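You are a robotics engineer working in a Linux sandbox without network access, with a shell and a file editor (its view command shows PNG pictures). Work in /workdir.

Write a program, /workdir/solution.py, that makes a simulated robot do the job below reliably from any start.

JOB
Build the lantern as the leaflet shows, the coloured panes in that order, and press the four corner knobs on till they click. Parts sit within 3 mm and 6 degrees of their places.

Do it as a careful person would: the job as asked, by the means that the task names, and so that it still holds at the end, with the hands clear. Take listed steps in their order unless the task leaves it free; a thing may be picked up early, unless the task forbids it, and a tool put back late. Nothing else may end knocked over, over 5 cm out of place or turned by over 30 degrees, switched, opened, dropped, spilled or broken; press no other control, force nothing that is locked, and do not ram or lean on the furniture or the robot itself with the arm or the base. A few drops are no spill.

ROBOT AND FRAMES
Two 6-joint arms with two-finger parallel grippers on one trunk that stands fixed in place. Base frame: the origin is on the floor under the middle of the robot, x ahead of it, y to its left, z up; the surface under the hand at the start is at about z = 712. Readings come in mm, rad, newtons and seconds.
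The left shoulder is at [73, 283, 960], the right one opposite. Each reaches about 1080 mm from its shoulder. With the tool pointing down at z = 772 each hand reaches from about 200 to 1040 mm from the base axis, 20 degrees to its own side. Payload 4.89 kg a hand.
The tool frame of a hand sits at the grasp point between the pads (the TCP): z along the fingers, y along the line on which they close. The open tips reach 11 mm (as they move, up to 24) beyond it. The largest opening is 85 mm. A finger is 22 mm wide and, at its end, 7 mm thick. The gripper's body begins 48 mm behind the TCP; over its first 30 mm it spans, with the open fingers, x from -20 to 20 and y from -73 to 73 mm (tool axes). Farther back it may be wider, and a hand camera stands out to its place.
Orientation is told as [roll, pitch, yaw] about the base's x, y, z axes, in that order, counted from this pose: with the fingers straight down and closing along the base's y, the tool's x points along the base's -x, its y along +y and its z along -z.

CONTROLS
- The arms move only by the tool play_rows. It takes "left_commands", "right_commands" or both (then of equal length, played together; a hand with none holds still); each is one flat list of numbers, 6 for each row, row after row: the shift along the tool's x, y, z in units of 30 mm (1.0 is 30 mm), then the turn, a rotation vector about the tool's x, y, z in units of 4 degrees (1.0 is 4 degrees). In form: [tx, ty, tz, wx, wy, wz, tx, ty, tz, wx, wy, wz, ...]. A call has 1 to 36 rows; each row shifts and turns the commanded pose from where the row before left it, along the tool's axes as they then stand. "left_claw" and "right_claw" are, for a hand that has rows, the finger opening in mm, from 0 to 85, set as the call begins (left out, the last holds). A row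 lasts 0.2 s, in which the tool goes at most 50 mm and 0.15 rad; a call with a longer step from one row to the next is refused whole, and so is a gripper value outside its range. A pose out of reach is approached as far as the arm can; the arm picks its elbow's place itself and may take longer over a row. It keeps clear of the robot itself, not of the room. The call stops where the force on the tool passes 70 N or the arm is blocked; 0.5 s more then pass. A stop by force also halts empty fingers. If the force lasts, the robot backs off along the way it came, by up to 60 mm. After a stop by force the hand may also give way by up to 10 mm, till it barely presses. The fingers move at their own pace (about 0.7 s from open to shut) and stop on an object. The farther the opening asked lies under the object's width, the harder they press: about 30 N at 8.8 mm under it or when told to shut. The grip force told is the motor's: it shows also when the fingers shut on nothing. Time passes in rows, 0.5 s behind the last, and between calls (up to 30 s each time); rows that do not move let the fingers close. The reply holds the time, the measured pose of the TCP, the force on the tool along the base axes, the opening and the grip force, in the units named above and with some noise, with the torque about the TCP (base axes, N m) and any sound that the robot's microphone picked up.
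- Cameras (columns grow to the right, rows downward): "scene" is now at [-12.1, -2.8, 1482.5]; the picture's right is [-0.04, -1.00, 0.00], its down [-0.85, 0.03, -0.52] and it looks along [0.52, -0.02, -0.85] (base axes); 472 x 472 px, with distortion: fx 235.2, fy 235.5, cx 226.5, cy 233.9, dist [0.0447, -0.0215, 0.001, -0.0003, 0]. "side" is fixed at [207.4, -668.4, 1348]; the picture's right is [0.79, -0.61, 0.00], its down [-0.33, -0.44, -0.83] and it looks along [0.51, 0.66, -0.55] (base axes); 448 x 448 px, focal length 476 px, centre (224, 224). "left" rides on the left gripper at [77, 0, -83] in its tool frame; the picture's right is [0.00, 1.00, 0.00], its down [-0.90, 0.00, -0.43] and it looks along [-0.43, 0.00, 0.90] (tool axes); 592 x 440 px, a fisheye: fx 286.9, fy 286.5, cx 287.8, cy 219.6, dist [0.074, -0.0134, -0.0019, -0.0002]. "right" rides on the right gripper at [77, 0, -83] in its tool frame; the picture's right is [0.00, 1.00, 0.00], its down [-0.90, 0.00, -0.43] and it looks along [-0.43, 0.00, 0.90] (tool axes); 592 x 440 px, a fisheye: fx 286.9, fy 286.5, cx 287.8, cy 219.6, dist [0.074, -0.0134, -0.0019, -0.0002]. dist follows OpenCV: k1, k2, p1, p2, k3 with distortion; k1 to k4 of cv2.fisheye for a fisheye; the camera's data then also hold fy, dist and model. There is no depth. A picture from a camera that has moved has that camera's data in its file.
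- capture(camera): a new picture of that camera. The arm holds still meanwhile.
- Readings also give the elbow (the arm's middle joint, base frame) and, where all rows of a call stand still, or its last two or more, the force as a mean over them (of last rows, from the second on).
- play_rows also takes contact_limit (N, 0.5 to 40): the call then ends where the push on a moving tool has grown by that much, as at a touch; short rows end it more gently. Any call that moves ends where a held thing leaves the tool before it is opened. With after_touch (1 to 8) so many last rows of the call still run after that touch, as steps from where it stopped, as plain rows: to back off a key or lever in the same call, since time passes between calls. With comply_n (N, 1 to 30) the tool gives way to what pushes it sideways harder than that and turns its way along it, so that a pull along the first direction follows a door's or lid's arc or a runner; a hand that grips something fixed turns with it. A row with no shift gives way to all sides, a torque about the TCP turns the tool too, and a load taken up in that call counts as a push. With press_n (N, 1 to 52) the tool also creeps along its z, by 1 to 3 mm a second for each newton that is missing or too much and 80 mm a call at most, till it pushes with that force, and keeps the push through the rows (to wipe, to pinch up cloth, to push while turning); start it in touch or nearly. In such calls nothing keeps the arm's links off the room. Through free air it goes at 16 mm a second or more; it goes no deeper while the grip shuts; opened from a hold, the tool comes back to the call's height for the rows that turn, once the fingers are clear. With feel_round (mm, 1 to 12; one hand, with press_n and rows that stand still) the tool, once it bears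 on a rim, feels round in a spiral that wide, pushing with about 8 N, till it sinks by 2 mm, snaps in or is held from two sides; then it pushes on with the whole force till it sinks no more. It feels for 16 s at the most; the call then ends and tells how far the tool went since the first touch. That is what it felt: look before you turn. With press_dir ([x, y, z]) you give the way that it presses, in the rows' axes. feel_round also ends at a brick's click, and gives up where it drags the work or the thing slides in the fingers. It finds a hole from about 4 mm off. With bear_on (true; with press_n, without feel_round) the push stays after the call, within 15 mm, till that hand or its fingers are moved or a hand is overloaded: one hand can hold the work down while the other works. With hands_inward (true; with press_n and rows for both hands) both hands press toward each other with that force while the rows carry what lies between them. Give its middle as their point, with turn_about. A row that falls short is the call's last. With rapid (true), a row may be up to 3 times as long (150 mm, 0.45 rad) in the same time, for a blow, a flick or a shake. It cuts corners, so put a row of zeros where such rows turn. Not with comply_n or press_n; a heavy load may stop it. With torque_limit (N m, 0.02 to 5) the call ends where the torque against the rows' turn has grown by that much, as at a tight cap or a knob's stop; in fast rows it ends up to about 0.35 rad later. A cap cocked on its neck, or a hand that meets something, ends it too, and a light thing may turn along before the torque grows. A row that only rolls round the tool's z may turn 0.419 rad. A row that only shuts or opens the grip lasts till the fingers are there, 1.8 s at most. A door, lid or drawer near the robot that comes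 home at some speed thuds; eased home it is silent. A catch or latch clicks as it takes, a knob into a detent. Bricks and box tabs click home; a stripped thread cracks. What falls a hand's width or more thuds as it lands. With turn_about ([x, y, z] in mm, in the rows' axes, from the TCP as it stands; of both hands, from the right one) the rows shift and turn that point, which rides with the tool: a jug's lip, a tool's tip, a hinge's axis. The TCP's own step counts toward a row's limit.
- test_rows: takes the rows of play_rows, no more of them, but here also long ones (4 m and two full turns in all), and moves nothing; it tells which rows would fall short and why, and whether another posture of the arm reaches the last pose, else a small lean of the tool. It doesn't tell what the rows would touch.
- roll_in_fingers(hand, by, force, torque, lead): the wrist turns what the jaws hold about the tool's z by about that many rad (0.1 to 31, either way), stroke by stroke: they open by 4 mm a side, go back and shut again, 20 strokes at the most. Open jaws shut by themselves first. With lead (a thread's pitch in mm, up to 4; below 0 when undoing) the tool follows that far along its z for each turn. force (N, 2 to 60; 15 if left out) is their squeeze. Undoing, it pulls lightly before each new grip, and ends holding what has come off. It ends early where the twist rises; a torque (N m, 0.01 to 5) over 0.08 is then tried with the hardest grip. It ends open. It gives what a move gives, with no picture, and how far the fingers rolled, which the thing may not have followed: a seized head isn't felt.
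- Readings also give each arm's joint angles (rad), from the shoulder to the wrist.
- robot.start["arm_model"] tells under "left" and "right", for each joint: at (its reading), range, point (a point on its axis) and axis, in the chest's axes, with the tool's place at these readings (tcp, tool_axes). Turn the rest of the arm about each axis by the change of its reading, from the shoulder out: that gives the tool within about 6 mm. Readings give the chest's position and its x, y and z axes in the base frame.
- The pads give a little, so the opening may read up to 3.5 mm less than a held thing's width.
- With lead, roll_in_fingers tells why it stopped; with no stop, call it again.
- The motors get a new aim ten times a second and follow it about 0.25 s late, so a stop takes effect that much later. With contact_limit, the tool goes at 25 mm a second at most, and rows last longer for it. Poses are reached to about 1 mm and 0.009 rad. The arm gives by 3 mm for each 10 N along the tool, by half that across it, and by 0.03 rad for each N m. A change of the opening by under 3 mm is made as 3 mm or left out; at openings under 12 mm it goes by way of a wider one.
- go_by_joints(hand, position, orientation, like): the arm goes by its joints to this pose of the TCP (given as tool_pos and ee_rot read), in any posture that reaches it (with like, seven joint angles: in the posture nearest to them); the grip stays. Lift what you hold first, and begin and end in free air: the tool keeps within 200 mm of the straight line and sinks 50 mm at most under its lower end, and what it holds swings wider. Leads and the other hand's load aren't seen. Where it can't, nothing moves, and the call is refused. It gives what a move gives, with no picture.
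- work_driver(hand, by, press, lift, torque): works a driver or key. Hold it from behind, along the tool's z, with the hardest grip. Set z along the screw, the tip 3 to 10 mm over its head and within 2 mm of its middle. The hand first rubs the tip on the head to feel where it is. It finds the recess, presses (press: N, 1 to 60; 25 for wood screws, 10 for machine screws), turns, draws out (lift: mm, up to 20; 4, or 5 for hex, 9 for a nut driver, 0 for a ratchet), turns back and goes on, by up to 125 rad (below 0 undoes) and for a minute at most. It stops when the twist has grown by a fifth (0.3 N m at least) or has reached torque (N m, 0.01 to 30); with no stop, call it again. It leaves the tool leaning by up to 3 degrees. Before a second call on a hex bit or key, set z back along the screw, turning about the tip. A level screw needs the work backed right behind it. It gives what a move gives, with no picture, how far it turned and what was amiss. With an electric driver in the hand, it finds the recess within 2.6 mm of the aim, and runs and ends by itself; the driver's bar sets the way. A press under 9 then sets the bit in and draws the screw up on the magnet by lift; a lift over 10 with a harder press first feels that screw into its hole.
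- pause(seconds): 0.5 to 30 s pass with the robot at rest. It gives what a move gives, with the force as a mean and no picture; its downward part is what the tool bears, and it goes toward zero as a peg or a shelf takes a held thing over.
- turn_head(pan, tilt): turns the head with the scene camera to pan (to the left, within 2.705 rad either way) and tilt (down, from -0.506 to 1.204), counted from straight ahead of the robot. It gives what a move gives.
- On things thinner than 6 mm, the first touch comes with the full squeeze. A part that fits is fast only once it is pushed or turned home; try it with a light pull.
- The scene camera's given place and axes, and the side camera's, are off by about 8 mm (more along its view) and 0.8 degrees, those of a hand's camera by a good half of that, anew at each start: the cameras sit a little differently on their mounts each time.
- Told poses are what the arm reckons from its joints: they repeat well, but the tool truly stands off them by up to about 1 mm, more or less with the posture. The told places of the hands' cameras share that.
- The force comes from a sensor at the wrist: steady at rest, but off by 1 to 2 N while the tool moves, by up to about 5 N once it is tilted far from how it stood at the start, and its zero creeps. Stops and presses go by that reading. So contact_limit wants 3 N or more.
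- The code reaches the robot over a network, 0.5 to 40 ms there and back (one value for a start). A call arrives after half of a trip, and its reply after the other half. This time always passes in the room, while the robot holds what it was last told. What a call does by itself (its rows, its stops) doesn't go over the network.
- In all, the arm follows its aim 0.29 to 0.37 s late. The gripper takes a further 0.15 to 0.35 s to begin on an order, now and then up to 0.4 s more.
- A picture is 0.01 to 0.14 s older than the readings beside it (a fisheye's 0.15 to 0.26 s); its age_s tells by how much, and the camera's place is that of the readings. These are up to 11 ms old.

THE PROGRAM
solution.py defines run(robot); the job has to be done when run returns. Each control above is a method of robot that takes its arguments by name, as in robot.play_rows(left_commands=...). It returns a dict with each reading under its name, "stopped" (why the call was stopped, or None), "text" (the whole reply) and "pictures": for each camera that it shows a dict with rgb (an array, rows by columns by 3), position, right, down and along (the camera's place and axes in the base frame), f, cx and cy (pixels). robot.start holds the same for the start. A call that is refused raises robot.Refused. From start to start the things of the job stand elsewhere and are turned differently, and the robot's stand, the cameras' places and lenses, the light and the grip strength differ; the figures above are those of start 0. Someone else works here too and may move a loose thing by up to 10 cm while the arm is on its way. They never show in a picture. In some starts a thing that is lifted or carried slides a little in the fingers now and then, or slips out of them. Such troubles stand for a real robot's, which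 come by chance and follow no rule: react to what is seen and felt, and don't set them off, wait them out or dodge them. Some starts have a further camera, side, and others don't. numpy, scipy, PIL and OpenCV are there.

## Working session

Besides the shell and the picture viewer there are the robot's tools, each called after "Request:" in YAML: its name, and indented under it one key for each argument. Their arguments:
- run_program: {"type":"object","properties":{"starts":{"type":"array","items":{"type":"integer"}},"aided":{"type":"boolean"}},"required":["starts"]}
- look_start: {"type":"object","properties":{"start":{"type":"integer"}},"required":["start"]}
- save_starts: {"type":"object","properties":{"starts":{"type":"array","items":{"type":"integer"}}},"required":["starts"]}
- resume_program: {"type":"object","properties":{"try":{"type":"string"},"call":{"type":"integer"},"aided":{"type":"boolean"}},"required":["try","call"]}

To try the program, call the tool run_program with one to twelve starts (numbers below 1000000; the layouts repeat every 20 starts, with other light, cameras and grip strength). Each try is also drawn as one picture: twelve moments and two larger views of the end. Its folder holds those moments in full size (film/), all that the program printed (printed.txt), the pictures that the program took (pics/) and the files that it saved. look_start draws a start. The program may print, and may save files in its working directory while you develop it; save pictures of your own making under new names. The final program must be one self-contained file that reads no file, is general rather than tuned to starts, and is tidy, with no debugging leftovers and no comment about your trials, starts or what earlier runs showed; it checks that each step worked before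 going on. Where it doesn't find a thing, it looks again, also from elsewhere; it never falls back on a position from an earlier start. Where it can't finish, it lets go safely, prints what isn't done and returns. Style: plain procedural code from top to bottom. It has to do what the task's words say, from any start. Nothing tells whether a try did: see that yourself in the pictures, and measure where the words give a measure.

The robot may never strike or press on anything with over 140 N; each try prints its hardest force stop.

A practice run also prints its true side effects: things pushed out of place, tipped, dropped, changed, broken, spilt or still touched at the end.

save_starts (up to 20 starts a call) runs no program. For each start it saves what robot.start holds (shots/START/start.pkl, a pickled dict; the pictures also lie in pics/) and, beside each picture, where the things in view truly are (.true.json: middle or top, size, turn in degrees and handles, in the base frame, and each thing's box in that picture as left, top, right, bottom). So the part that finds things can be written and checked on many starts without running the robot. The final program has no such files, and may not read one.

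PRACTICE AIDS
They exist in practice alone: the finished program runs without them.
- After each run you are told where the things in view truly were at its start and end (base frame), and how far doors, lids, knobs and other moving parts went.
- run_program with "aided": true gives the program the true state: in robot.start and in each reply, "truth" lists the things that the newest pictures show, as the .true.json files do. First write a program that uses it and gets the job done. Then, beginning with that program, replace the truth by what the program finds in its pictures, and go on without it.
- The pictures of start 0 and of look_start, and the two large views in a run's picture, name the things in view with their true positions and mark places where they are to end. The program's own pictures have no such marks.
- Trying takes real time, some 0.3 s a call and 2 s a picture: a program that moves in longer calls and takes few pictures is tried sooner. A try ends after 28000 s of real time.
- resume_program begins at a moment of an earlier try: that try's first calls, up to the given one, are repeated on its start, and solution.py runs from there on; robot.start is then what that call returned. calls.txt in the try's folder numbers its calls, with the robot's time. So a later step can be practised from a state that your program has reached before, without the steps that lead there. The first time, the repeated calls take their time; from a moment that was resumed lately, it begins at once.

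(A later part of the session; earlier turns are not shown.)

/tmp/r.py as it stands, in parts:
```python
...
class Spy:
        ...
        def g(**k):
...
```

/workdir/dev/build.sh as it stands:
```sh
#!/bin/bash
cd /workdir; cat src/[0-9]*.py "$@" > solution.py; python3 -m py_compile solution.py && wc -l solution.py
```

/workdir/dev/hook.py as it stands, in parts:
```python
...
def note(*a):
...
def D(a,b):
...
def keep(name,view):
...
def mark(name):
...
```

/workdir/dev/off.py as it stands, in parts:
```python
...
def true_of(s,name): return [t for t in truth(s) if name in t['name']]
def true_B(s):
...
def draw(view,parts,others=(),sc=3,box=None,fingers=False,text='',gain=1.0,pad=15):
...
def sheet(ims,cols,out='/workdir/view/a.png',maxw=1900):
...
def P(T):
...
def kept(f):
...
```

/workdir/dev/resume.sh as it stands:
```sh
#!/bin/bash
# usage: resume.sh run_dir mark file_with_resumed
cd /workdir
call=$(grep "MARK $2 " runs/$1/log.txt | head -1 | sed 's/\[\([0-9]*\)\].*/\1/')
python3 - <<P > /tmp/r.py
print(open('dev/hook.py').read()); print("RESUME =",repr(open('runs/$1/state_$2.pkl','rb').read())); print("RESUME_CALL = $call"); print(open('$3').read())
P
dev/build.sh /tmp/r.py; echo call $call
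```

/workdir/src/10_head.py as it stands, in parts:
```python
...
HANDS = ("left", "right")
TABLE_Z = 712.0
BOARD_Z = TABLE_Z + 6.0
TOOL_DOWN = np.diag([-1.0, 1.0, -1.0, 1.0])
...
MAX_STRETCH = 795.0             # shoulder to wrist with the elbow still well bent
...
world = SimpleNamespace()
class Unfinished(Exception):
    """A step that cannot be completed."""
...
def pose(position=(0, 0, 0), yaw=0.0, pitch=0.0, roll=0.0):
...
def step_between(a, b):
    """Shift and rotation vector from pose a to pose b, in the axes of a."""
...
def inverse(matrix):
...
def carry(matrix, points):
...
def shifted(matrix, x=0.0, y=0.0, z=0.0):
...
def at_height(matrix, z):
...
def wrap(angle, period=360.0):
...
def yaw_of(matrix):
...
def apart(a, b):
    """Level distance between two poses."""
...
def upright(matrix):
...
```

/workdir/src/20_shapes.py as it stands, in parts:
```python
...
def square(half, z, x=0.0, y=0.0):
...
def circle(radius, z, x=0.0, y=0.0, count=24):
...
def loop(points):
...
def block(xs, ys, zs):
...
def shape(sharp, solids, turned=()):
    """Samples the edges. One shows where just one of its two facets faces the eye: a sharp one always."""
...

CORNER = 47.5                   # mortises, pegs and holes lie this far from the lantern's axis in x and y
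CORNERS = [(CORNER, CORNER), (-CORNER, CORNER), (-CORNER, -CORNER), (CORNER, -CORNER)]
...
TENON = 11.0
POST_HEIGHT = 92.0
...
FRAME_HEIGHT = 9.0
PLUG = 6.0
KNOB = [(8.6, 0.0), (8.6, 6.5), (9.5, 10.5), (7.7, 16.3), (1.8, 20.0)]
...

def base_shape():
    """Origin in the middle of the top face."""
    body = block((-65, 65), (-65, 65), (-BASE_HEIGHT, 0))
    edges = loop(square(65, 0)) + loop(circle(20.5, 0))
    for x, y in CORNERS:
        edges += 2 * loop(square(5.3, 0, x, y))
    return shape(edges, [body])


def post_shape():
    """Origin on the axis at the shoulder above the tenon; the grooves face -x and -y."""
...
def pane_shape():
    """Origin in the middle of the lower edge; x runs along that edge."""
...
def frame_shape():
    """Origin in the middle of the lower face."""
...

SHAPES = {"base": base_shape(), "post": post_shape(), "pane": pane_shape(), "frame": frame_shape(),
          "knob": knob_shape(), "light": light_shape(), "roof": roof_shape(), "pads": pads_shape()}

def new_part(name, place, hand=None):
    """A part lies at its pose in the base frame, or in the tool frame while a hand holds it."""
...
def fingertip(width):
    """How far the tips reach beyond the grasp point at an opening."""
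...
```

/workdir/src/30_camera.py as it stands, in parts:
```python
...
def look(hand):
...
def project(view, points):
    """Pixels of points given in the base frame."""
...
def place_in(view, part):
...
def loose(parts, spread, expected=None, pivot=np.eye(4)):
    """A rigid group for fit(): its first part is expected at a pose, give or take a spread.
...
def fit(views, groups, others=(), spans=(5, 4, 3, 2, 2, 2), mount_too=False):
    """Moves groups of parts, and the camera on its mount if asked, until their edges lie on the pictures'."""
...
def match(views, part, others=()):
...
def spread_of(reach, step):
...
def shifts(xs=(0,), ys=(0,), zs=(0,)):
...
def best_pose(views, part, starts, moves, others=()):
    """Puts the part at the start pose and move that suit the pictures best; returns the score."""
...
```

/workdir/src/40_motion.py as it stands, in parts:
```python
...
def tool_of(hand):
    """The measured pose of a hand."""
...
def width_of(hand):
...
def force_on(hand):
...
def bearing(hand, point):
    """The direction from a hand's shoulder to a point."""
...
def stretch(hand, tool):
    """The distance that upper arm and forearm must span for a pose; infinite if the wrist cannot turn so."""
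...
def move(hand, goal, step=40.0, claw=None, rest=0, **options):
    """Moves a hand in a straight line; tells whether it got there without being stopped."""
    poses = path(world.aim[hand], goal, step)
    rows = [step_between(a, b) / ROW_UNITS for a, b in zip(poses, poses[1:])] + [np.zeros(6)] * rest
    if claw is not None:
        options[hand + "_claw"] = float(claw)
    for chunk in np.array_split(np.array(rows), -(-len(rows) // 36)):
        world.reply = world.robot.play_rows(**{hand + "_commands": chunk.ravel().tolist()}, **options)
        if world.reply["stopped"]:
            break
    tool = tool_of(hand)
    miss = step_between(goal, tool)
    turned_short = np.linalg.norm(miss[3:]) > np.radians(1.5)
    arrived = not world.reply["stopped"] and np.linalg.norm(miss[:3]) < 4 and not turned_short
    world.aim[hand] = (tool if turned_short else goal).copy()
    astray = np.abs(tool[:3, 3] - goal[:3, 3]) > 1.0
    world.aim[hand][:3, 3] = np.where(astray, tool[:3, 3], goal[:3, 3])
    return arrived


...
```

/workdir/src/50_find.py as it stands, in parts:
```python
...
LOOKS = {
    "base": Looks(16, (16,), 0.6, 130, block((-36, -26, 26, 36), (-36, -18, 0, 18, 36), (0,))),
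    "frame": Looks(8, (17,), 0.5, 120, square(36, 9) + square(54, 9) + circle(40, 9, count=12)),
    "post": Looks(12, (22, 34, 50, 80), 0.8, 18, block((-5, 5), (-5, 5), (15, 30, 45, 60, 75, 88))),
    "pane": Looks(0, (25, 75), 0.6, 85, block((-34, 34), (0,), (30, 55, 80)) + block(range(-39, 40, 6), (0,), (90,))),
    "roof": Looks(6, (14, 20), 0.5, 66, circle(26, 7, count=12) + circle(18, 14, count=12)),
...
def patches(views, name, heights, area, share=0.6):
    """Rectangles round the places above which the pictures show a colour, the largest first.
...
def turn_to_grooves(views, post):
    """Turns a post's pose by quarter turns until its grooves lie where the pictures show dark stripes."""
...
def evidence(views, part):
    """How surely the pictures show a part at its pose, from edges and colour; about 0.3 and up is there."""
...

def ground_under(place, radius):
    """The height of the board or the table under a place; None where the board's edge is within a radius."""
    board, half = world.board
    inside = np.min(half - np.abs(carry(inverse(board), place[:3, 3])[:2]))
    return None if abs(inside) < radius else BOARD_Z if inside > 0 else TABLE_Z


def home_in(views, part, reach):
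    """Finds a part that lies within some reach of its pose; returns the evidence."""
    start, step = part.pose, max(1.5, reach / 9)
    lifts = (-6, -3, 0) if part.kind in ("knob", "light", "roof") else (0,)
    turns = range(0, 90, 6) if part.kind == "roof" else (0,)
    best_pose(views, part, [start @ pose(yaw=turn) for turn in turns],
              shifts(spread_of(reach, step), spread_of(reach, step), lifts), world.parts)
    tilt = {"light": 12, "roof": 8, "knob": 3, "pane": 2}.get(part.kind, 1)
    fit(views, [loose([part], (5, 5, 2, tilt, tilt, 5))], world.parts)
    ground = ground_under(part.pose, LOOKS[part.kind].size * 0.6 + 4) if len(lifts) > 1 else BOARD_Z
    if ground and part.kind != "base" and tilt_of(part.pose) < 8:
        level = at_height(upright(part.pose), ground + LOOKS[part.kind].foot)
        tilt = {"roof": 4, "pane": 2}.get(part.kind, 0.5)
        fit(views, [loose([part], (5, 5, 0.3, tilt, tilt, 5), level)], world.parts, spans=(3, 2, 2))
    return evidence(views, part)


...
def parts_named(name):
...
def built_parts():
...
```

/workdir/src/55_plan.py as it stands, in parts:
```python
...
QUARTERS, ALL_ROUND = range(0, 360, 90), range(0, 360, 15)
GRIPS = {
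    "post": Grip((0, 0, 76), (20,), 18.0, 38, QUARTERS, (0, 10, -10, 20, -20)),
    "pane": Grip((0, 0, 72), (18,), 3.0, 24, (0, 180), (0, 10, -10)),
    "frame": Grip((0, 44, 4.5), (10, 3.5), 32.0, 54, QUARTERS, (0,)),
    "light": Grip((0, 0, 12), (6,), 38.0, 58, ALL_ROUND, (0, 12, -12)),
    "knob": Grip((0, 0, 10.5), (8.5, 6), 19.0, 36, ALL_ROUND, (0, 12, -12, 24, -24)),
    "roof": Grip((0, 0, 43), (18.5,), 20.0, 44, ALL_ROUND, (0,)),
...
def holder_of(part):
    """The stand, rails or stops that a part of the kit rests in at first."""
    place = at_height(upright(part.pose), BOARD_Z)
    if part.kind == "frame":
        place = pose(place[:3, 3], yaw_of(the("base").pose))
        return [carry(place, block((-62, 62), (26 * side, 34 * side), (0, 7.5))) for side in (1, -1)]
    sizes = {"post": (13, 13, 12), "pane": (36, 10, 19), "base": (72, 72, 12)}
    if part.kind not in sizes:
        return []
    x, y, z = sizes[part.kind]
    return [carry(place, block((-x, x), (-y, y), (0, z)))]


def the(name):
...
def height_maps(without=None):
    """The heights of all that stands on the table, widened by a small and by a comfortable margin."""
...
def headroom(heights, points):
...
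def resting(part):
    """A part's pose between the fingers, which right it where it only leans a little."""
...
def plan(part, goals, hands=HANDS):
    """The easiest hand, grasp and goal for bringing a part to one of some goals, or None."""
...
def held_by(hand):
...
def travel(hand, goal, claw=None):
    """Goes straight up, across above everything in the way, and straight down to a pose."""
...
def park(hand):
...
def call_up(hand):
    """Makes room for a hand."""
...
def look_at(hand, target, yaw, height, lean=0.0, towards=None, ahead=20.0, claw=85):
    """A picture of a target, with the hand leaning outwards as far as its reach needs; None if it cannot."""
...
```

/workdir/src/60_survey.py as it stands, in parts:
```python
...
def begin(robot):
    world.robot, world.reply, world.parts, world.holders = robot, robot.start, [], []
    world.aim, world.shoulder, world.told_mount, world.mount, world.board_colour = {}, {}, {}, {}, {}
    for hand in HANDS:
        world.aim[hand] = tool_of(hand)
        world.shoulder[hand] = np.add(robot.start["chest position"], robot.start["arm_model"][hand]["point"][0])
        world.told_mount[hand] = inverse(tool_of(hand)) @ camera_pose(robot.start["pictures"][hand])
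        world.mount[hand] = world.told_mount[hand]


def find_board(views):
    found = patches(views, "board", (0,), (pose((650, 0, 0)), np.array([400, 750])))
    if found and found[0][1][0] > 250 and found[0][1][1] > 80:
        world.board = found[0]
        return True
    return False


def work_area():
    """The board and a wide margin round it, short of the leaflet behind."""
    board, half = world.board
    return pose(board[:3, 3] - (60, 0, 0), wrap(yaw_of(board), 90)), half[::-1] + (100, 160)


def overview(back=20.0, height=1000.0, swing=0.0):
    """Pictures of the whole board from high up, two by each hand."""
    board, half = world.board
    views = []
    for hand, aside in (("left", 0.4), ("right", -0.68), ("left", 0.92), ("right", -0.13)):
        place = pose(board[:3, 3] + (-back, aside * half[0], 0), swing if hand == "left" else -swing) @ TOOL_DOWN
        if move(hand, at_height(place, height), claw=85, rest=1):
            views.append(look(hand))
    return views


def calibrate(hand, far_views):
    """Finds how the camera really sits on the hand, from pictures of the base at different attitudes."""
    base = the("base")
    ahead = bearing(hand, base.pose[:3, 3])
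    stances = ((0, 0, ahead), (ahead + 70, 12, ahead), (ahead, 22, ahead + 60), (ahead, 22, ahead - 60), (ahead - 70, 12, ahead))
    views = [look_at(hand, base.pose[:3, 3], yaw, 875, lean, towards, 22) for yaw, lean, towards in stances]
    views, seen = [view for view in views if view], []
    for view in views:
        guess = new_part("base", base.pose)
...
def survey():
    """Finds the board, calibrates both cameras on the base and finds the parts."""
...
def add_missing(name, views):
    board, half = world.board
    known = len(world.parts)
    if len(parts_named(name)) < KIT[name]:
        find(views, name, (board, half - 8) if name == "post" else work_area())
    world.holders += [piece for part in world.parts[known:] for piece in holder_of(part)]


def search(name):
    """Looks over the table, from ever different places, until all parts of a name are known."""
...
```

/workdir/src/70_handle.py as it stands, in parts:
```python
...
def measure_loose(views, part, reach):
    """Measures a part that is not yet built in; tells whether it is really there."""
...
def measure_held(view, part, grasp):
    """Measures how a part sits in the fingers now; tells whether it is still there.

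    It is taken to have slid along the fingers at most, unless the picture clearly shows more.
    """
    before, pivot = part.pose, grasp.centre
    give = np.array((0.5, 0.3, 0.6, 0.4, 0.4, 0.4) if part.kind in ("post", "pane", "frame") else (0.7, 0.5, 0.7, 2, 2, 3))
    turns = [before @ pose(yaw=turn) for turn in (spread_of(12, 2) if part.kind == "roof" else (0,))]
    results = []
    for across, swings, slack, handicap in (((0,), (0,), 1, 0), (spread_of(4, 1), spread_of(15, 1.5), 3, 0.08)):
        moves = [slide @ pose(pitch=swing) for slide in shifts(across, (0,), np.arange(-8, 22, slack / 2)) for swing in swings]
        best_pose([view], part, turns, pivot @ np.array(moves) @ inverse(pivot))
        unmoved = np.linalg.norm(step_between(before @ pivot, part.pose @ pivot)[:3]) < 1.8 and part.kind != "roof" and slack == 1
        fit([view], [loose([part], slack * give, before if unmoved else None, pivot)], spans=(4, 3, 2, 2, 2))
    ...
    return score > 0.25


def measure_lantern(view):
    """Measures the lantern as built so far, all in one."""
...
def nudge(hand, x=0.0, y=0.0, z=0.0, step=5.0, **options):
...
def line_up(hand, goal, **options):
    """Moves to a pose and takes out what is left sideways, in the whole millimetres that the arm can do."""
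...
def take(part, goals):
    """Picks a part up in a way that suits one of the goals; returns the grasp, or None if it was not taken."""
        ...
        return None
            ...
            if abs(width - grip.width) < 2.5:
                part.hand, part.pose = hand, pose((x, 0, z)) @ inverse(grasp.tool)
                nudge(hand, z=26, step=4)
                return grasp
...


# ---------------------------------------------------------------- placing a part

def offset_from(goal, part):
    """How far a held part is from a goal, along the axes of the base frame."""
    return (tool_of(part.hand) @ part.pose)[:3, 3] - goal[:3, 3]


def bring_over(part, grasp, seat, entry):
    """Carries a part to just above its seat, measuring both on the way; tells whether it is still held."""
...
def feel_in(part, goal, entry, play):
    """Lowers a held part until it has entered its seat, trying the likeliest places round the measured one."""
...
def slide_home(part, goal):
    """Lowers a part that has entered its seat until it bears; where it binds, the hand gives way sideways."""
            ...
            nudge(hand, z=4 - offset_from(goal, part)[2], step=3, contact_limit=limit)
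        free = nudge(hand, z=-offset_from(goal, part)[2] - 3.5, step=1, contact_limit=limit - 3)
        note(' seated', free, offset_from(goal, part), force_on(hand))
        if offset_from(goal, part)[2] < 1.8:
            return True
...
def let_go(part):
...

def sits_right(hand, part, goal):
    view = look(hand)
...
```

Request:
resume_program:
  try: "015_start10"
  call: 300
  aided: true

```text
start 10: the program crashed; ended at 704 s after 147 calls; force stops 0; side effects: none; picture: runs/017_start10/film.png
truly, at the start (base frame, mm): grooved lantern post middle [725.0, 230.0, 778.0], turned -90.0 degrees; grooved lantern post middle [725.0, 160.0, 778.0], turned -90.0 degrees; grooved lantern post middle [650.0, 230.0, 778.0], turned 0.0 degrees; grooved lantern post middle [650.0, 160.0, 778.0], turned 0.0 degrees; red resin pane middle [729.0, -405.0, 763.0], turned -90.0 degrees; yellow resin pane middle [659.0, -270.0, 763.0], turned -90.0 degrees; green resin pane middle [729.0, -270.0, 763.0], turned -90.0 degrees; blue resin pane middle [659.0, -405.0, 763.0], turned -90.0 degrees; battery tea light middle [594.0, 197.0, 736.0], turned -60.0 degrees; lantern top frame middle [540.0, -270.0, 730.0], turned -90.0 degrees; copper lantern roof middle [466.0, -445.0, 743.0], turned 46.0 degrees; corner knob middle [461.0, 100.0, 722.0], turned 133.0 degrees; corner knob middle [513.0, -39.0, 728.0], turned 179.0 degrees; corner knob middle [620.0, 67.0, 728.0], turned 45.0 degrees; corner knob middle [483.0, 37.0, 728.0], turned 45.0 degrees; jute pouch middle [985.0, -442.0, 1022.0], turned -90.0 degrees
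truly, at the end (base frame, mm): grooved lantern post middle [608.0, -147.0, 782.0], turned -180.0 degrees; grooved lantern post middle [702.0, -147.0, 782.0], turned -90.0 degrees; grooved lantern post middle [702.0, -53.0, 782.0], turned -1.0 degrees; grooved lantern post middle [608.0, -53.0, 782.0], turned 90.0 degrees; red resin pane middle [608.0, -99.0, 779.0], turned -90.0 degrees; yellow resin pane middle [655.0, -147.0, 779.0], turned -180.0 degrees; green resin pane middle [701.0, -100.0, 779.0], turned -90.0 degrees; blue resin pane middle [655.0, -53.0, 779.0], turned 180.0 degrees; battery tea light middle [654.0, -100.0, 747.0], turned -103.0 degrees; lantern top frame middle [655.0, -100.0, 830.0], turned -180.0 degrees; copper lantern roof middle [466.0, -445.0, 743.0], turned 45.0 degrees; corner knob middle [608.0, -147.0, 845.0], turned 87.0 degrees; corner knob middle [702.0, -54.0, 845.0], turned 161.0 degrees; corner knob middle [668.0, -16.0, 728.0], turned 39.0 degrees; corner knob middle [608.0, -53.0, 846.0], turned 16.0 degrees; lantern base middle [655.0, -100.0, 726.0], turned -90.0 degrees
Traceback (most recent call last):
  File "solution.py", line 1329, in run
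    resumed()
    ~~~~~~~^^
  File "solution.py", line 1343, in resumed
    hand,seat=grasp.hand,seats[grasp.goal]
              ^^^^^^^^^^
AttributeError: 'NoneType' object has no attribute 'hand'
```

```bash
cd /workdir; cat runs/017*/log.txt | grep -v lantern | cut -c1-220 | sed 's/  */ /g'
```

```text
[300] take knob right 4.1 [619.8 68.5 743.5 0. 0. 45.1] -> [702.2 -52.4 860.2 0.2 0.2 30.1]
[303] loose knob 0.75 [619.8 67.6 717.9 0.1 -0.1 0.7]
[317] found knob 0.66 [668.2 -15.2 717.9 0. -0. 0.1]
[317] take knob right 4.1 [513.1 -39. 744.7 0. 0. 45.3] -> [702.2 -52.4 860.2 0.2 0.2 30.1]
[321] loose knob 0.76 [512.8 -38.2 717.9 0.1 -0.1 0.4]
[324] loose knob 0.74 [513. -38.2 717.9 0.1 -0.2 1.3]
[328] gripped 18.9 40.8 [-0.35 0.1 1.52] 0.03 0.06
[332] held knob 0.63 [0.63, 0.52] [ 0.11 -0.05 0.87 -0.67 -2.91 -0.23]
[334] held knob 0.6 [0.6, 0.51] [ 0.16 -0.07 0.98 -0.9 -3.54 -0.39]
[338] probe [-1 -1] True [-0.46 -0.22 -4.71] [-0.4 0.9 0.5] [0.08 0.05 0.07]
[339] press 3 [-0.35 -0.86 2.19] [-0.05 0.78 2.88] 18.9 []
[340] press 6 [-0.95 -0.16 1.99] [-0.09 0.59 5.13] 18.9 []
[341] press 10 [-0.45 -0.86 1.29] [-0.36 0.15 9.01] 18.9 []
[342] !! None {'heard': 'snap'}
[342] press 15 [-0.35 -0.36 0.49] [-0.18 0. 13.82] 18.9 ['heard: snap']
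[343] press 20 [-0.05 -0.86 -0.61] [-0.51 0.08 18.69] 18.9 []
[344] !! None {'heard': 'pop'}
[344] press 25 [-0.05 -0.56 -2.11] [-0.35 0.81 22.93] 18.9 ['heard: pop']
[345] press 30 [ 0.65 -0.46 -2.21] [ 0.14 1.05 28.88] 18.9 []
[346] press 35 [ 0.35 -0.56 -2.21] [-0.33 1.59 33.98] 18.9 []
[347] press 40 [ 0.65 -0.26 -2.31] [-0.42 1.09 39.29] 18.9 []
[348] held knob 0.62 [0.62, 0.55] [ 0.23 -0.08 -1.49 -0.8 -4.09 -0.46]
[349] !! None {'heard': 'snap'}
[351] check 0.62 [ 0.4 -0.01 0.13 0. -0.33 0.1 ]
[351] take knob right 4.2 [483.2 37.3 745.6 0. 0. 45.3] -> [607.1 -51.9 861. 0.3 0.2 30. ]
[354] loose knob 0.78 [485.1 39.9 712.3 0.4 0.9 -0.4]
[357] loose knob 0.74 [484.6 39.6 714.2 1.3 -0.1 0.2]
[361] gripped 18.9 41.3 [-2.49 0.65 5.36] -0.09 -0.04
[365] held knob 0.59 [0.57, 0.59] [ -1.15 -0.22 1.34 -0.56 -14.44 -2.31]
[367] held knob 0.62 [0.62, 0.47] [ -1.2 -0.27 1.44 -0.21 -14.78 -2.32]
[370] probe [0 0] False [ 0.22 0.07 -2.72] [-0.9 0.6 2.3] [-0.09 -0.14 -0.07]
[371] !! None {'heard': 'pop'}
[371] push [ 1.67 1.53 -0.22] [-5.7 -0.8 31.6] 18.0 ['heard: pop']
[372] held knob 0.67 [0.67, 0.63] [ -1.32 0.07 1.31 0.49 -15.18 -2.19]
[373] !! None {'heard': 'snap'}
[375] check 0.62 [ 0.83 -0.02 0.22 0. 0.17 -0.03]
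[375] take knob left 11.1 [460.3 98.9 738.3 0. 0. 0.3] -> [ 607.8 -146.7 863.2 -0.1 0.2 -45. ]
[380] loose knob 0.65 [464.2 99.9 704.3 -0.8 2.3 0.1]
[383] loose knob 0.57 [463.8 100.5 706.7 1. 3.3 1. ]
[388] gripped 18.9 41.1 [-0.55 0.32 0.6 ] 0.25 5.97
[392] held knob 0.52 [0.52, 0.39] [ 0.64 -0.02 3.22 0.53 1.19 -0.21]
[394] held knob 0.45 [0.45, 0.28] [ 0.85 -0. 2.93 0.38 1.78 -0.37]
[397] probe [0 0] True [ 0. -0.44 -4.73] [0.3 1.2 0.5] [-0.17 0.24 -0.37]
[400] check 0.68 [ 0.37 0.13 0.11 -0.12 -0.11 0.03]
[404] touch [ 0.77 1.23 14.06] [-1.1 0.8 2. ] 0.0 ["stopped in row 9 (left hand): the force on the tool changed by as much as was asked; the commanded pose now lies on the row's line, as far along as the tool got"]
[405] press 6 [ 1.07 0.93 13.86] [-1.09 0.82 5.09] 0.0 []
[406] press 10 [ 0.67 0.43 13.66] [-1.07 0.69 9.39] 0.0 []
[407] press 15 [ 0.67 0.43 13.56] [-1.47 0.74 13.86] 0.0 []
[408] press 20 [ 1.67 -0.17 13.66] [-1.71 0.82 19.29] 0.0 []
[409] press 25 [ 1.27 0.13 13.36] [-1.84 0.51 23.66] 0.0 []
[410] !! None {'heard': 'snap'}
[410] press 30 [ 1.37 -0.17 12.36] [-1.96 0.67 28.81] 0.0 ['heard: snap']
[411] press 35 [ 2.07 -0.77 12.16] [-2.07 1.15 34.55] 0.0 []
[412] press 40 [ 2.17 -0.47 12.16] [-2.65 1.51 39.34] 0.0 []
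[413] press 45 [ 2.37 -0.77 12.16] [-2.99 1.47 44.03] 0.0 []
[416] check 0.73 [ 0.78 0.04 0.13 -0.19 -0.01 0.11]
[426] found knob 0.68 [668.1 -15. 717.9 0. -0. 0.6]
[436] found knob 0.66 [668.3 -15.4 717.9 0. -0. -0.4]
[447] found knob 0.67 [668.5 -15.3 717.9 0. -0.1 0.2]
```

```bash
cd /workdir
cat > dev/o7.py <<'E'
exec(open('/workdir/dev/off.py').read())
ims=[]
for f,z in [('k321',718),('k324',718),('k354',718),('k357',718),('k380',712),('k383',712),('k334',0),('k367',0),('k394',0),('k416',-1)]:
    v=kept('017_start10/'+f)
    if z>0:
        p=min(parts_named('knob'),key=lambda p:apart(p.pose,v.tool))
        p.pose=at_height(upright(p.pose),z); best_pose([v],p,[p.pose],shifts(spread_of(5,1),spread_of(5,1))); fit([v],[loose([p],(5,5,.01,.01,.01,.01))]); print(P(p.pose))
    elif z==0: p=held_by(v.hand)
    else: p=min(parts_named('knob'),key=lambda p:apart(p.pose,v.tool))
    c=project(v,carry(place_in(v,p),[(0,0,10)]))[0]
    ims.append(draw(v,[p],world.parts,sc=5,box=[*(c-36),*(c+36)],text=f,gain=1.4))
sheet(ims,5)
E
python3 dev/o7.py
```

```text
[512.81 -38.33 718.     0.    -0.     0.32]
[513.08 -38.16 718.     0.    -0.     0.44]
[482.96  37.69 718.     0.    -0.     0.31]
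[482.74  37.89 718.     0.    -0.    -0.37]
[461.06  99.84 712.    -0.    -0.     0.33]
[461.   100.18 712.    -0.    -0.     0.18]
```

View /workdir/view/a.png

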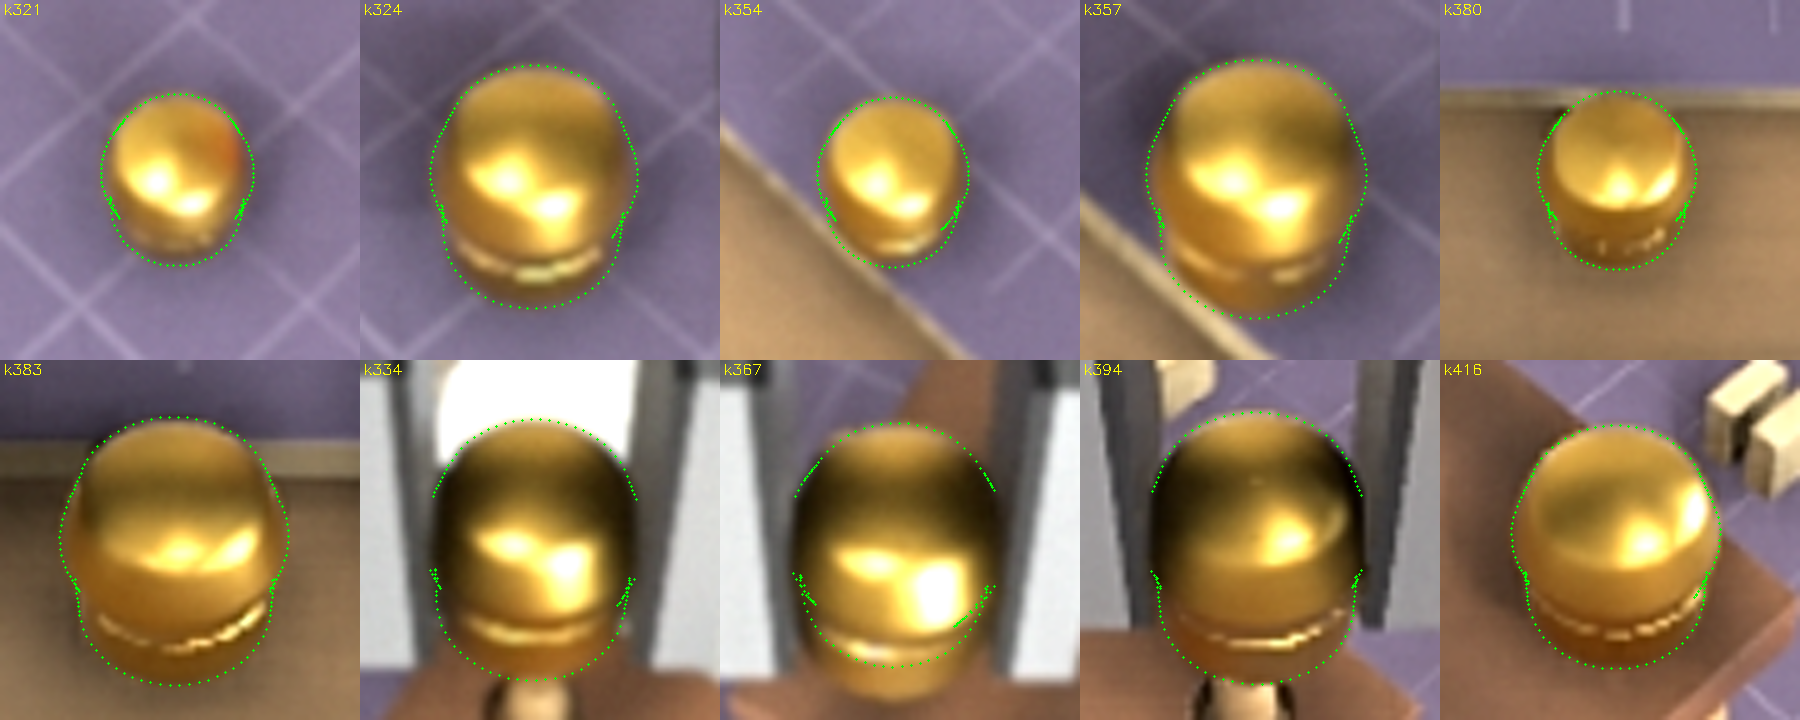

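```bash
cd /workdir; cat > dev/o11.py <<'E'
exec(open('/workdir/dev/off.py').read())
print(true_of(19,'knob')[0])
for s in range(20):
    B=true_B(s); out=[]
    for n,h in(('knob',10),('light',18),('roof',26)):
        for t in true_of(s,n):
            c=np.array(t['centre']); d=c[:2]-(B[:2]+(-40,0)); ins=min(140-abs(d[0]),380-abs(d[1]))
            tilt=t.get('tilt',0)
            if abs(ins)<(16 if n=='knob' else 25 if n=='light' else 45) or tilt: out.append(f"{n} in{ins:.0f} z{c[2]:.0f} t{tilt}")
    print(s,'; '.join(out))
E
python3 dev/o11.py
```

```text
{'name': 'corner knob', 'centre': [685.0, 152.0, 728.0], 'size': [19.0, 19.0, 20.0], 'yaw': -106.0, 'tilt': 0, 'foot_top_z': [718.0, 738.0], 'box': [122, 170, 138, 186]}
0 knob in-12 z722 t0; light in-6 z735 t21
1 knob in-15 z722 t0; knob in15 z728 t0; roof in-14 z742 t10
2 knob in8 z728 t0; light in22 z736 t0; roof in44 z744 t0
3 knob in-14 z722 t0; knob in-12 z722 t0; knob in-11 z722 t0; roof in36 z744 t0
4 knob in-12 z722 t0; knob in5 z728 t0; knob in-13 z722 t0; light in12 z736 t0; roof in18 z744 t0
5 knob in13 z728 t0; knob in-14 z722 t0; roof in-15 z742 t7
6 roof in26 z744 t0
7 knob in6 z728 t0; light in-8 z734 t17; roof in24 z744 t0
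8 knob in-12 z722 t0; roof in18 z744 t0
9 knob in-14 z722 t0; knob in-11 z722 t0; light in6 z736 t0
10 knob in-14 z722 t0; knob in8 z728 t0; roof in-9 z743 t8
11 knob in3 z728 t0; knob in-13 z722 t0; roof in37 z744 t0
12 knob in-12 z722 t0; roof in44 z744 t0
13 knob in-13 z722 t0; knob in-9 z722 t0; light in2 z736 t0; roof in-14 z742 t8
14 knob in4 z728 t0; knob in4 z728 t0; roof in3 z744 t0
15 knob in-14 z722 t0; roof in-11 z742 t11
16 light in-16 z733 t11; roof in18 z744 t0
17 knob in11 z728 t0; knob in-14 z722 t0; roof in21 z744 t0
18 light in3 z736 t0; roof in-5 z744 t10
19 knob in-38 z722 t151; knob in-13 z722 t0; roof in17 z744 t0
```

```bash
cd /workdir; python3 - <<'E'
def sub(f,a,b,n=1):
    s=open(f).read(); assert a in s,(f,a); open(f,'w').write(s.replace(a,b,n))
sub('src/20_shapes.py','''def base_shape():''','''def board_shape():
    """Origin in the middle of the top face."""
    return shape(loop([(x * BOARD[0], y * BOARD[1], 0) for x, y, _ in square(1, 0)]), [])


def base_shape():''')
sub('src/20_shapes.py','''CORNER = 47.5 ''','''BOARD = np.array([140.0, 380.0])    # half its size
CORNER = 47.5 ''')
sub('src/20_shapes.py','''SHAPES = {"base": base_shape(), "post": post_shape(), "pane": pane_shape(), "frame": frame_shape(),
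          "knob"''','''SHAPES = {"board": board_shape(), "base": base_shape(), "post": post_shape(), "pane": pane_shape(), "frame": frame_shape(),
          "knob"''')
sub('src/50_find.py','''def ground_under(place, radius):
    """The height of the board or the table under a place; None where the board's edge is within a radius."""
    board, half = world.board
    inside = np.min(half - np.abs(carry(inverse(board), place[:3, 3])[:2]))
    return None if abs(inside) < radius else BOARD_Z if inside > 0 else TABLE_Z
''','''def ground_under(part):
    """The height of the board or the table that a part stands on; None where it may lean on the board's edge."""
    inside = np.min(BOARD - np.abs(carry(inverse(world.board), part.pose[:3, 3])[:2]))
    on, off = {"knob": (-3, -3), "light": (6, -24), "roof": (8, -45)}.get(part.kind, (-np.inf, -np.inf))
    return BOARD_Z if inside > on else TABLE_Z if inside <= off else None
''')
sub('src/50_find.py','''    ground = ground_under(part.pose, LOOKS[part.kind].size * 0.6 + 4) if len(lifts) > 1 else BOARD_Z
''','''    ground = ground_under(part)
''')
sub('src/55_plan.py','''    board, half = world.board
    things = [carry(board, square(1, 0) * np.r_[half, 0])] + world.holders
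''','''    things = [carry(world.board, square(1, 0) * np.r_[BOARD, 0])] + world.holders
''')
sub('src/55_plan.py','''    sizes = {"post": (13, 13, 12), "pane": (36, 10, 19), "base": (72, 72, 12)}
''','''    if part.kind == "base":
        return [carry(place, block((48 * x, 72 * x), (48 * y, 72 * y), (0, 12))) for x, y, _ in square(1, 0)]
    sizes = {"post": (13, 13, 12), "pane": (36, 10, 19)}
''')
sub('src/55_plan.py','19.0, 36, ALL_ROUND, (0, 12, -12, 24, -24))','19.0, 32, ALL_ROUND, (0, 12, -12, 24, -24, 34, -34))')
sub('src/55_plan.py','38.0, 58, ALL_ROUND, (0, 12, -12))','38.0, 54, ALL_ROUND, (0, 12, -12, 24, -24))')
s=open('src/60_survey.py').read()
a=s.index('def find_board'); b=s.index('def calibrate')
s=s[:a]+'''def find_board(views):
    """Finds the board that the kit is laid out on; tells whether the pictures show it."""
    found = patches(views, "board", (0,), (pose((650, 0, 0)), np.array([400, 750])))
    if not found or found[0][1][0] < 250 or found[0][1][1] < 80:
        return False
    world.board = pose(found[0][0][:3, 3], wrap(yaw_of(found[0][0]) + 90, 180))
    return True


def measure_board(views):
    board = new_part("board", world.board)
    best_pose(views, board, [board.pose], shifts(spread_of(12, 2), spread_of(12, 2)))
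    fit(views, [loose([board], (5, 5, 0.1, 0.01, 0.01, 1))], spans=(4, 3, 2, 2))
    note('board', P(world.board), P(board.pose), match(views, board))
    world.board = board.pose


def work_area():
    """The board and a wide margin round it, short of the leaflet behind."""
    return world.board @ pose((-60, 0, 0)), BOARD + (100, 160)


def overview(back=20.0, height=1000.0, swing=0.0):
    """Pictures of the whole board from high up, two by each hand."""
    views = []
    for hand, aside in (("left", 150), ("right", -260), ("left", 350), ("right", -50)):
        place = pose(world.board[:3, 3] + (-back, aside, 0), swing if hand == "left" else -swing) @ TOOL_DOWN
        if move(hand, at_height(place, height), claw=85, rest=1):
            views.append(look(hand))
    return views


'''+s[b:]
s=s.replace('''    find_board(views)
    world.holders =''','''    find_board(views)
    measure_board(views)
    world.holders =''')
s=s.replace('''    board, half = world.board
    known = len''','''    known = len''').replace('(board, half - 8) if','(world.board, BOARD - 8) if')
open('src/60_survey.py','w').write(s)

s=open('src/70_handle.py').read()
s=s.replace('''    give = np.array((0.5, 0.3, 0.6, 0.4, 0.4, 0.4) if part.kind in ("post", "pane", "frame") else (0.7, 0.5, 0.7, 2, 2, 3))
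''','''    give = np.array({"light": (0.7, 0.5, 0.7, 2, 2, 0.1), "knob": (0.3, 0.3, 0.6, 0.7, 0.7, 0.1),
                     "roof": (0.7, 0.5, 0.7, 1.5, 1.5, 3)}.get(part.kind, (0.5, 0.3, 0.6, 0.4, 0.4, 0.4)))
''')
s=s.replace('''spread_of(15, 1.5), 3, 0.08)):''','''spread_of(15, 1.5), 3, 0.25 if part.kind == "knob" else 0.08)):''')
a=s.index('def sits_right')
s=s[:a]+'''def set_down(part, grasp, goal):
    """Puts a held part down on the board or back into its holder, and lets go."""
    entry = {"post": 12, "pane": 19}.get(part.kind, 0)
    travel(grasp.hand, shifted(goal @ grasp.tool, z=entry + 30))
    measure_held(look(grasp.hand), part, grasp)
    if entry:
        feel_in(part, goal, entry, 0.6)
    else:
        move(grasp.hand, shifted(goal @ inverse(part.pose), z=5), 5, contact_limit=6)
    slide_home(part, goal)
    let_go(part)


def way_stations(part, goals):
    """Clear places on the board from which a part can go on to its goals, at all turns."""
    heights = height_maps(part)[1]
    places = [world.board @ pose(spot) for spot in block(range(-100, 101, 25), range(-300, 301, 25), (LOOKS[part.kind].foot,))]
    ring = [point for radius in (1, 15, 30, 45) for point in circle(radius + LOOKS[part.kind].size / 2 - 9, 1 - LOOKS[part.kind].foot)]
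    places = [place for place in places if headroom(heights, carry(place, ring)) > 0 and apart(place, the("base").pose) > 150]
    places.sort(key=lambda place: np.hypot(place[0, 3] - 500, place[1, 3]) + 0.3 * apart(place, part.pose))
    for place in places[:24:4]:
        stations = turns_of(place, GRIPS[part.kind].turns)
        if plan(new_part(part.name, place), goals) and plan(part, stations):
            return stations
    return []


def turns_of(place, turns):
    return [place @ pose(yaw=turn) for turn in turns]


def forget(part):
    world.parts = [other for other in world.parts if other is not part]


def fetch(part, goals):
    """Takes a part for one of some goals, if need be by way of a clear place; returns the grasp or None."""
    if not plan(part, goals) and part.kind not in ("post", "pane"):
        stations = way_stations(part, goals)
        grasp = take(part, stations)
        note('relay', len(stations), grasp is not None)
        if grasp is None:
            return None
        set_down(part, grasp, stations[grasp.goal])
    return take(part, goals)


def sits_right(hand, part, seat):
    """Whether a part that was let go is seen on its seat, from the hand's place or from two more."""
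    base = the("base")
    middle = carry(base.pose @ seat, np.mean(LOOKS[part.kind].core, axis=0))
    for swing in (None, 60, -60):
        view = look(hand) if swing is None else look_at(hand, middle, bearing(hand, middle) + swing, 930, ahead=24)
        if view:
            if swing is not None:
                measure_lantern(view)
            part.pose, part.built = base.pose @ seat, True
            fit([view], [loose([part], (1, 1, 1, 1, 1, 2))], world.parts)
            score, miss = evidence([view], part), step_between(base.pose @ seat, part.pose)
            note(' check', part.name, round(score, 2), D(base.pose @ seat, part.pose))
            keep(part.name + '_c', view)
            part.pose, part.built = base.pose @ seat, score > 0.4 and np.linalg.norm(miss[:3]) < 2.5
            if part.built:
                return True
    return False


def put_in(part, grasp, seat):
    """Brings a held part to its seat and lets go of it; tells whether it sits there."""
    entry, play = SEATS[part.kind]
    for _ in range(3):
        if not bring_over(part, grasp, seat, entry):
            note('LOST', part.name, width_of(grasp.hand))
            let_go(part)
            return False
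        goal = the("base").pose @ seat
        if feel_in(part, goal, entry, play) and slide_home(part, goal):
            let_go(part)
            return sits_right(grasp.hand, part, seat)
        nudge(grasp.hand, z=entry + 10 - offset_from(goal, part)[2], step=4)
    set_down(part, grasp, grasp.origin)
    return False


def install(name, choose):
    """Builds in one part of a name; `choose` names a part and its seats, as poses in the frame of the base."""
    for _ in range(6):
        search(name)
        spare = [part for part in parts_named(name) if not part.built]
        if not spare:
            raise Unfinished(f"no {name} is to be seen")
        part, seats = choose(spare)
        grasp = fetch(part, [the("base").pose @ seat for seat in seats])
        if grasp and put_in(part, grasp, seats[grasp.goal]):
            return part
        note('AGAIN', name)
        forget(part)
    raise Unfinished(f"a {name} would not go into its place")


'''
s=s.replace('''# ---------------------------------------------------------------- placing a part
''','''# ---------------------------------------------------------------- placing a part

# How far above its seat a part begins to enter, and how far off it may be there.
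SEATS = {"post": (TENON, 0.5), "light": (4, 1.2), "pane": (POST_HEIGHT, 0.6), "frame": (16, 1.8), "knob": (7, 0.7), "roof": (PLUG, 1.0)}

''')
s=s.replace('''        if offset_from(goal, part)[2] < 1.8:''','''        if offset_from(goal, part)[2] < {"pane": 3.5, "knob": 4.2}.get(part.kind, 2.2):''')
s=s.replace('''step=1, contact_limit=limit - 3)''','''step=1, contact_limit=limit - 4)''')
s=s.replace('''                part.hand, part.pose = hand, pose((x, 0, z)) @ inverse(grasp.tool)
''','''                grasp.origin = resting(part)
                part.hand, part.pose = hand, pose((x, 0, z)) @ inverse(grasp.tool)
''')
open('src/70_handle.py','w').write(s)
sub('src/40_motion.py','''        if world.reply["stopped"]:
            break
''','''        world.sounds += world.reply.get("heard", "") + " "
        if world.reply["stopped"]:
            break
''')
sub('src/60_survey.py','world.parts, world.holders = robot, robot.start, [], []','world.parts, world.holders, world.sounds = robot, robot.start, [], [], ""')
E
cat > src/80_steps.py <<'E'
# ---------------------------------------------------------------- the leaflet's steps

PANE_SIDES = {"blue pane": 0, "green pane": -90, "yellow pane": 180, "red pane": 90}
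FRAME_TOP = POST_HEIGHT + FRAME_HEIGHT


def vacant(seats, name):
    taken = [part.pose for part in built_parts() if part.name == name]
    return [seat for seat in seats if all(apart(the("base").pose @ seat, place) > 20 for place in taken)]


def read_grooves(posts):
    """A close look at some posts from both sides, to see which way their grooves face."""
    middle = np.mean([post.pose[:3, 3] for post in posts], axis=0) + (0, 0, 50)
    hand = min(HANDS, key=lambda hand: np.linalg.norm(middle - world.shoulder[hand]))
    views = [view for aside in (70, -70) if (view := look_at(hand, middle + (0, aside, 0), 0, 885, ahead=24))]
    for post in 2 * posts if views else ():
        measure_loose(views, post, 5)
        turn_to_grooves(views, post)
        post.grooves_read = True


def next_post(posts):
    """Pairs posts and corners so that all can be reached with the grooves facing inwards; far corners go first."""
    unread = [post for post in posts if not hasattr(post, "grooves_read")]
    if unread:
        read_grooves(unread)
    seats = vacant([pose((x, y, 0), 90 * quarter) for quarter, (x, y) in enumerate(CORNERS)], "post")
    plans = [[plan(post, [the("base").pose @ seat]) for seat in seats] for post in posts]
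    costs = np.array([[option.cost if option else 1e3 for option in row] for row in plans])
    pairs = zip(*linear_sum_assignment(costs))
    post, seat = min(pairs, key=lambda pair: (costs[pair] == 1e3, 0.1 * posts[pair[0]].pose[0, 3] - seats[pair[1]][0, 3]))
    return posts[post], [seats[seat]]


def next_knob(knobs):
    """The knob farthest from the robot, while there are still most corners to choose from."""
    corners = vacant([pose((x, y, FRAME_TOP)) for x, y in CORNERS], "knob")
    return max(knobs, key=lambda knob: knob.pose[0, 3]), [seat for corner in corners for seat in turns_of(corner, ALL_ROUND)]


def only(seat, turns):
    return lambda parts: (parts[0], turns_of(seat, turns))


def has_clicked():
    return world.sounds.rfind("snap") > world.sounds.rfind("pop")


def press_knob(knob):
    """Presses a knob down with the shut fingertips, harder and harder until it clicks."""
    top = carry(knob.pose, (0, 0, KNOB[-1][1]))
    stances = [(hand, pose(top, bearing(hand, top), -lean) @ TOOL_DOWN @ pose((0, 0, -fingertip(0))))
               for lean in (0, 8, 16) for hand in sorted(HANDS, key=lambda hand: apart(world.aim[hand], knob.pose))]
    hand, tool = next((hand, tool) for hand, tool in stances if stretch(hand, shifted(tool, z=25)) < MAX_STRETCH)
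    call_up(hand)
    travel(hand, shifted(tool, z=25), 0)
    for _ in range(2):
        line_up(hand, shifted(tool, z=7), rest=2, contact_limit=8)
        nudge(hand, z=-12, step=1, contact_limit=4)
        for force in (12, 20, 28, 36, 44, 52):
            nudge(hand, rest=5, press_n=force, press_dir=tool[2, :3].__neg__().tolist())
            note('  press', force, tool_of(hand)[:3, 3] - tool[:3, 3], force_on(hand))
            if has_clicked():
                break
        nudge(hand, z=25, step=8)
        if has_clicked():
            return True
    return False


def build():
    for _ in CORNERS:
        install("post", next_post)
    mark('posts')
    install("light", only(pose((0, 0, -4)), ALL_ROUND))
    mark('light')
    for name, side in PANE_SIDES.items():
        install(name, only(pose(yaw=side) @ pose((0, CORNER, 0)), (0, 180)))
    mark('panes')
    install("frame", only(pose((0, 0, POST_HEIGHT)), QUARTERS))
    mark('frame')
    for _ in CORNERS:
        world.sounds = ""
        if not press_knob(install("knob", next_knob)):
            raise Unfinished("a knob did not click")
    mark('knobs')
    install("roof", only(pose((0, 0, FRAME_TOP)), QUARTERS))
    mark('roof')


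def run(robot):
    begin(robot)
    try:
        survey()
        mark('survey')
        build()
        print("The lantern is built.")
    except Unfinished as reason:
        print("Not finished:", reason)
        note('UNFINISHED', reason)
    for hand in HANDS:
        park(hand)
E
sed -i 's/tool\[2, :3\].__neg__().tolist()/(-tool[2, :3]).tolist()/' src/80_steps.py; dev/build.sh dev/hook.py
cat > dev/sum.py <<'E'
import sys,re,glob
for d in sorted(glob.glob(f'/workdir/runs/{sys.argv[1]}_start*'),key=lambda d:int(d.split('start')[1])):
    L=open(d+'/log.txt').read().split('\n'); out=[];n=0;sl=0;hs=[];again=0
    for l in L:
        m=re.match(r'\[(\d+)\] +(\S+) ?(.*)',l)
        if not m: continue
        c,k,r=m.groups()
        if k=='take': n=0;hs=[];sl=0;se=0;hand=r.split(' left')[0]!=r
        if k=='probe': n+=1
        if k=='seated': se+=1
        if k=='held':
            hs.append(float(re.search(r' (-?\d\.\d+) ',' '+r).group(1))); sl=[float(x) for x in r.split('[')[-1].strip(' ]').split()]
        if k=='check':
            name=r.split(' 0')[0].split(' -0')[0]; sc=re.search(r'-?\d\.\d+',r).group(0)
            big=f" slid{np_}" if (np_:=[round(x,1) for x in sl] if sl and (max(map(abs,sl[:3]))>2 or max(map(abs,sl[3:]))>3) else '') else ''
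            out.append(f"{name[:2]}{'L' if hand else 'R'}:{n}{'s%d'%se if se>1 else ''}{'(h%.2f)'%min(hs) if hs and min(hs)<.45 else ''}{'(c'+sc+')' if float(sc)<.5 else ''}{big}")
        if k=='press': f=r.split()[0]
        if k=='!!' and 'snap' in r: out.append('snap')
        elif k=='!!': out.append(f'!!{c}:'+r[:70])
        if k in('AGAIN','LOST','UNFINISHED','relay'): out.append(f'{k}@{c} {r}')
        if k=='MARK' and 'roof' in r: out.append('DONE '+c+' '+r[5:])
    print(d.split('start')[1]+':',' '.join(out))
E
```

```text
1473 solution.py
```

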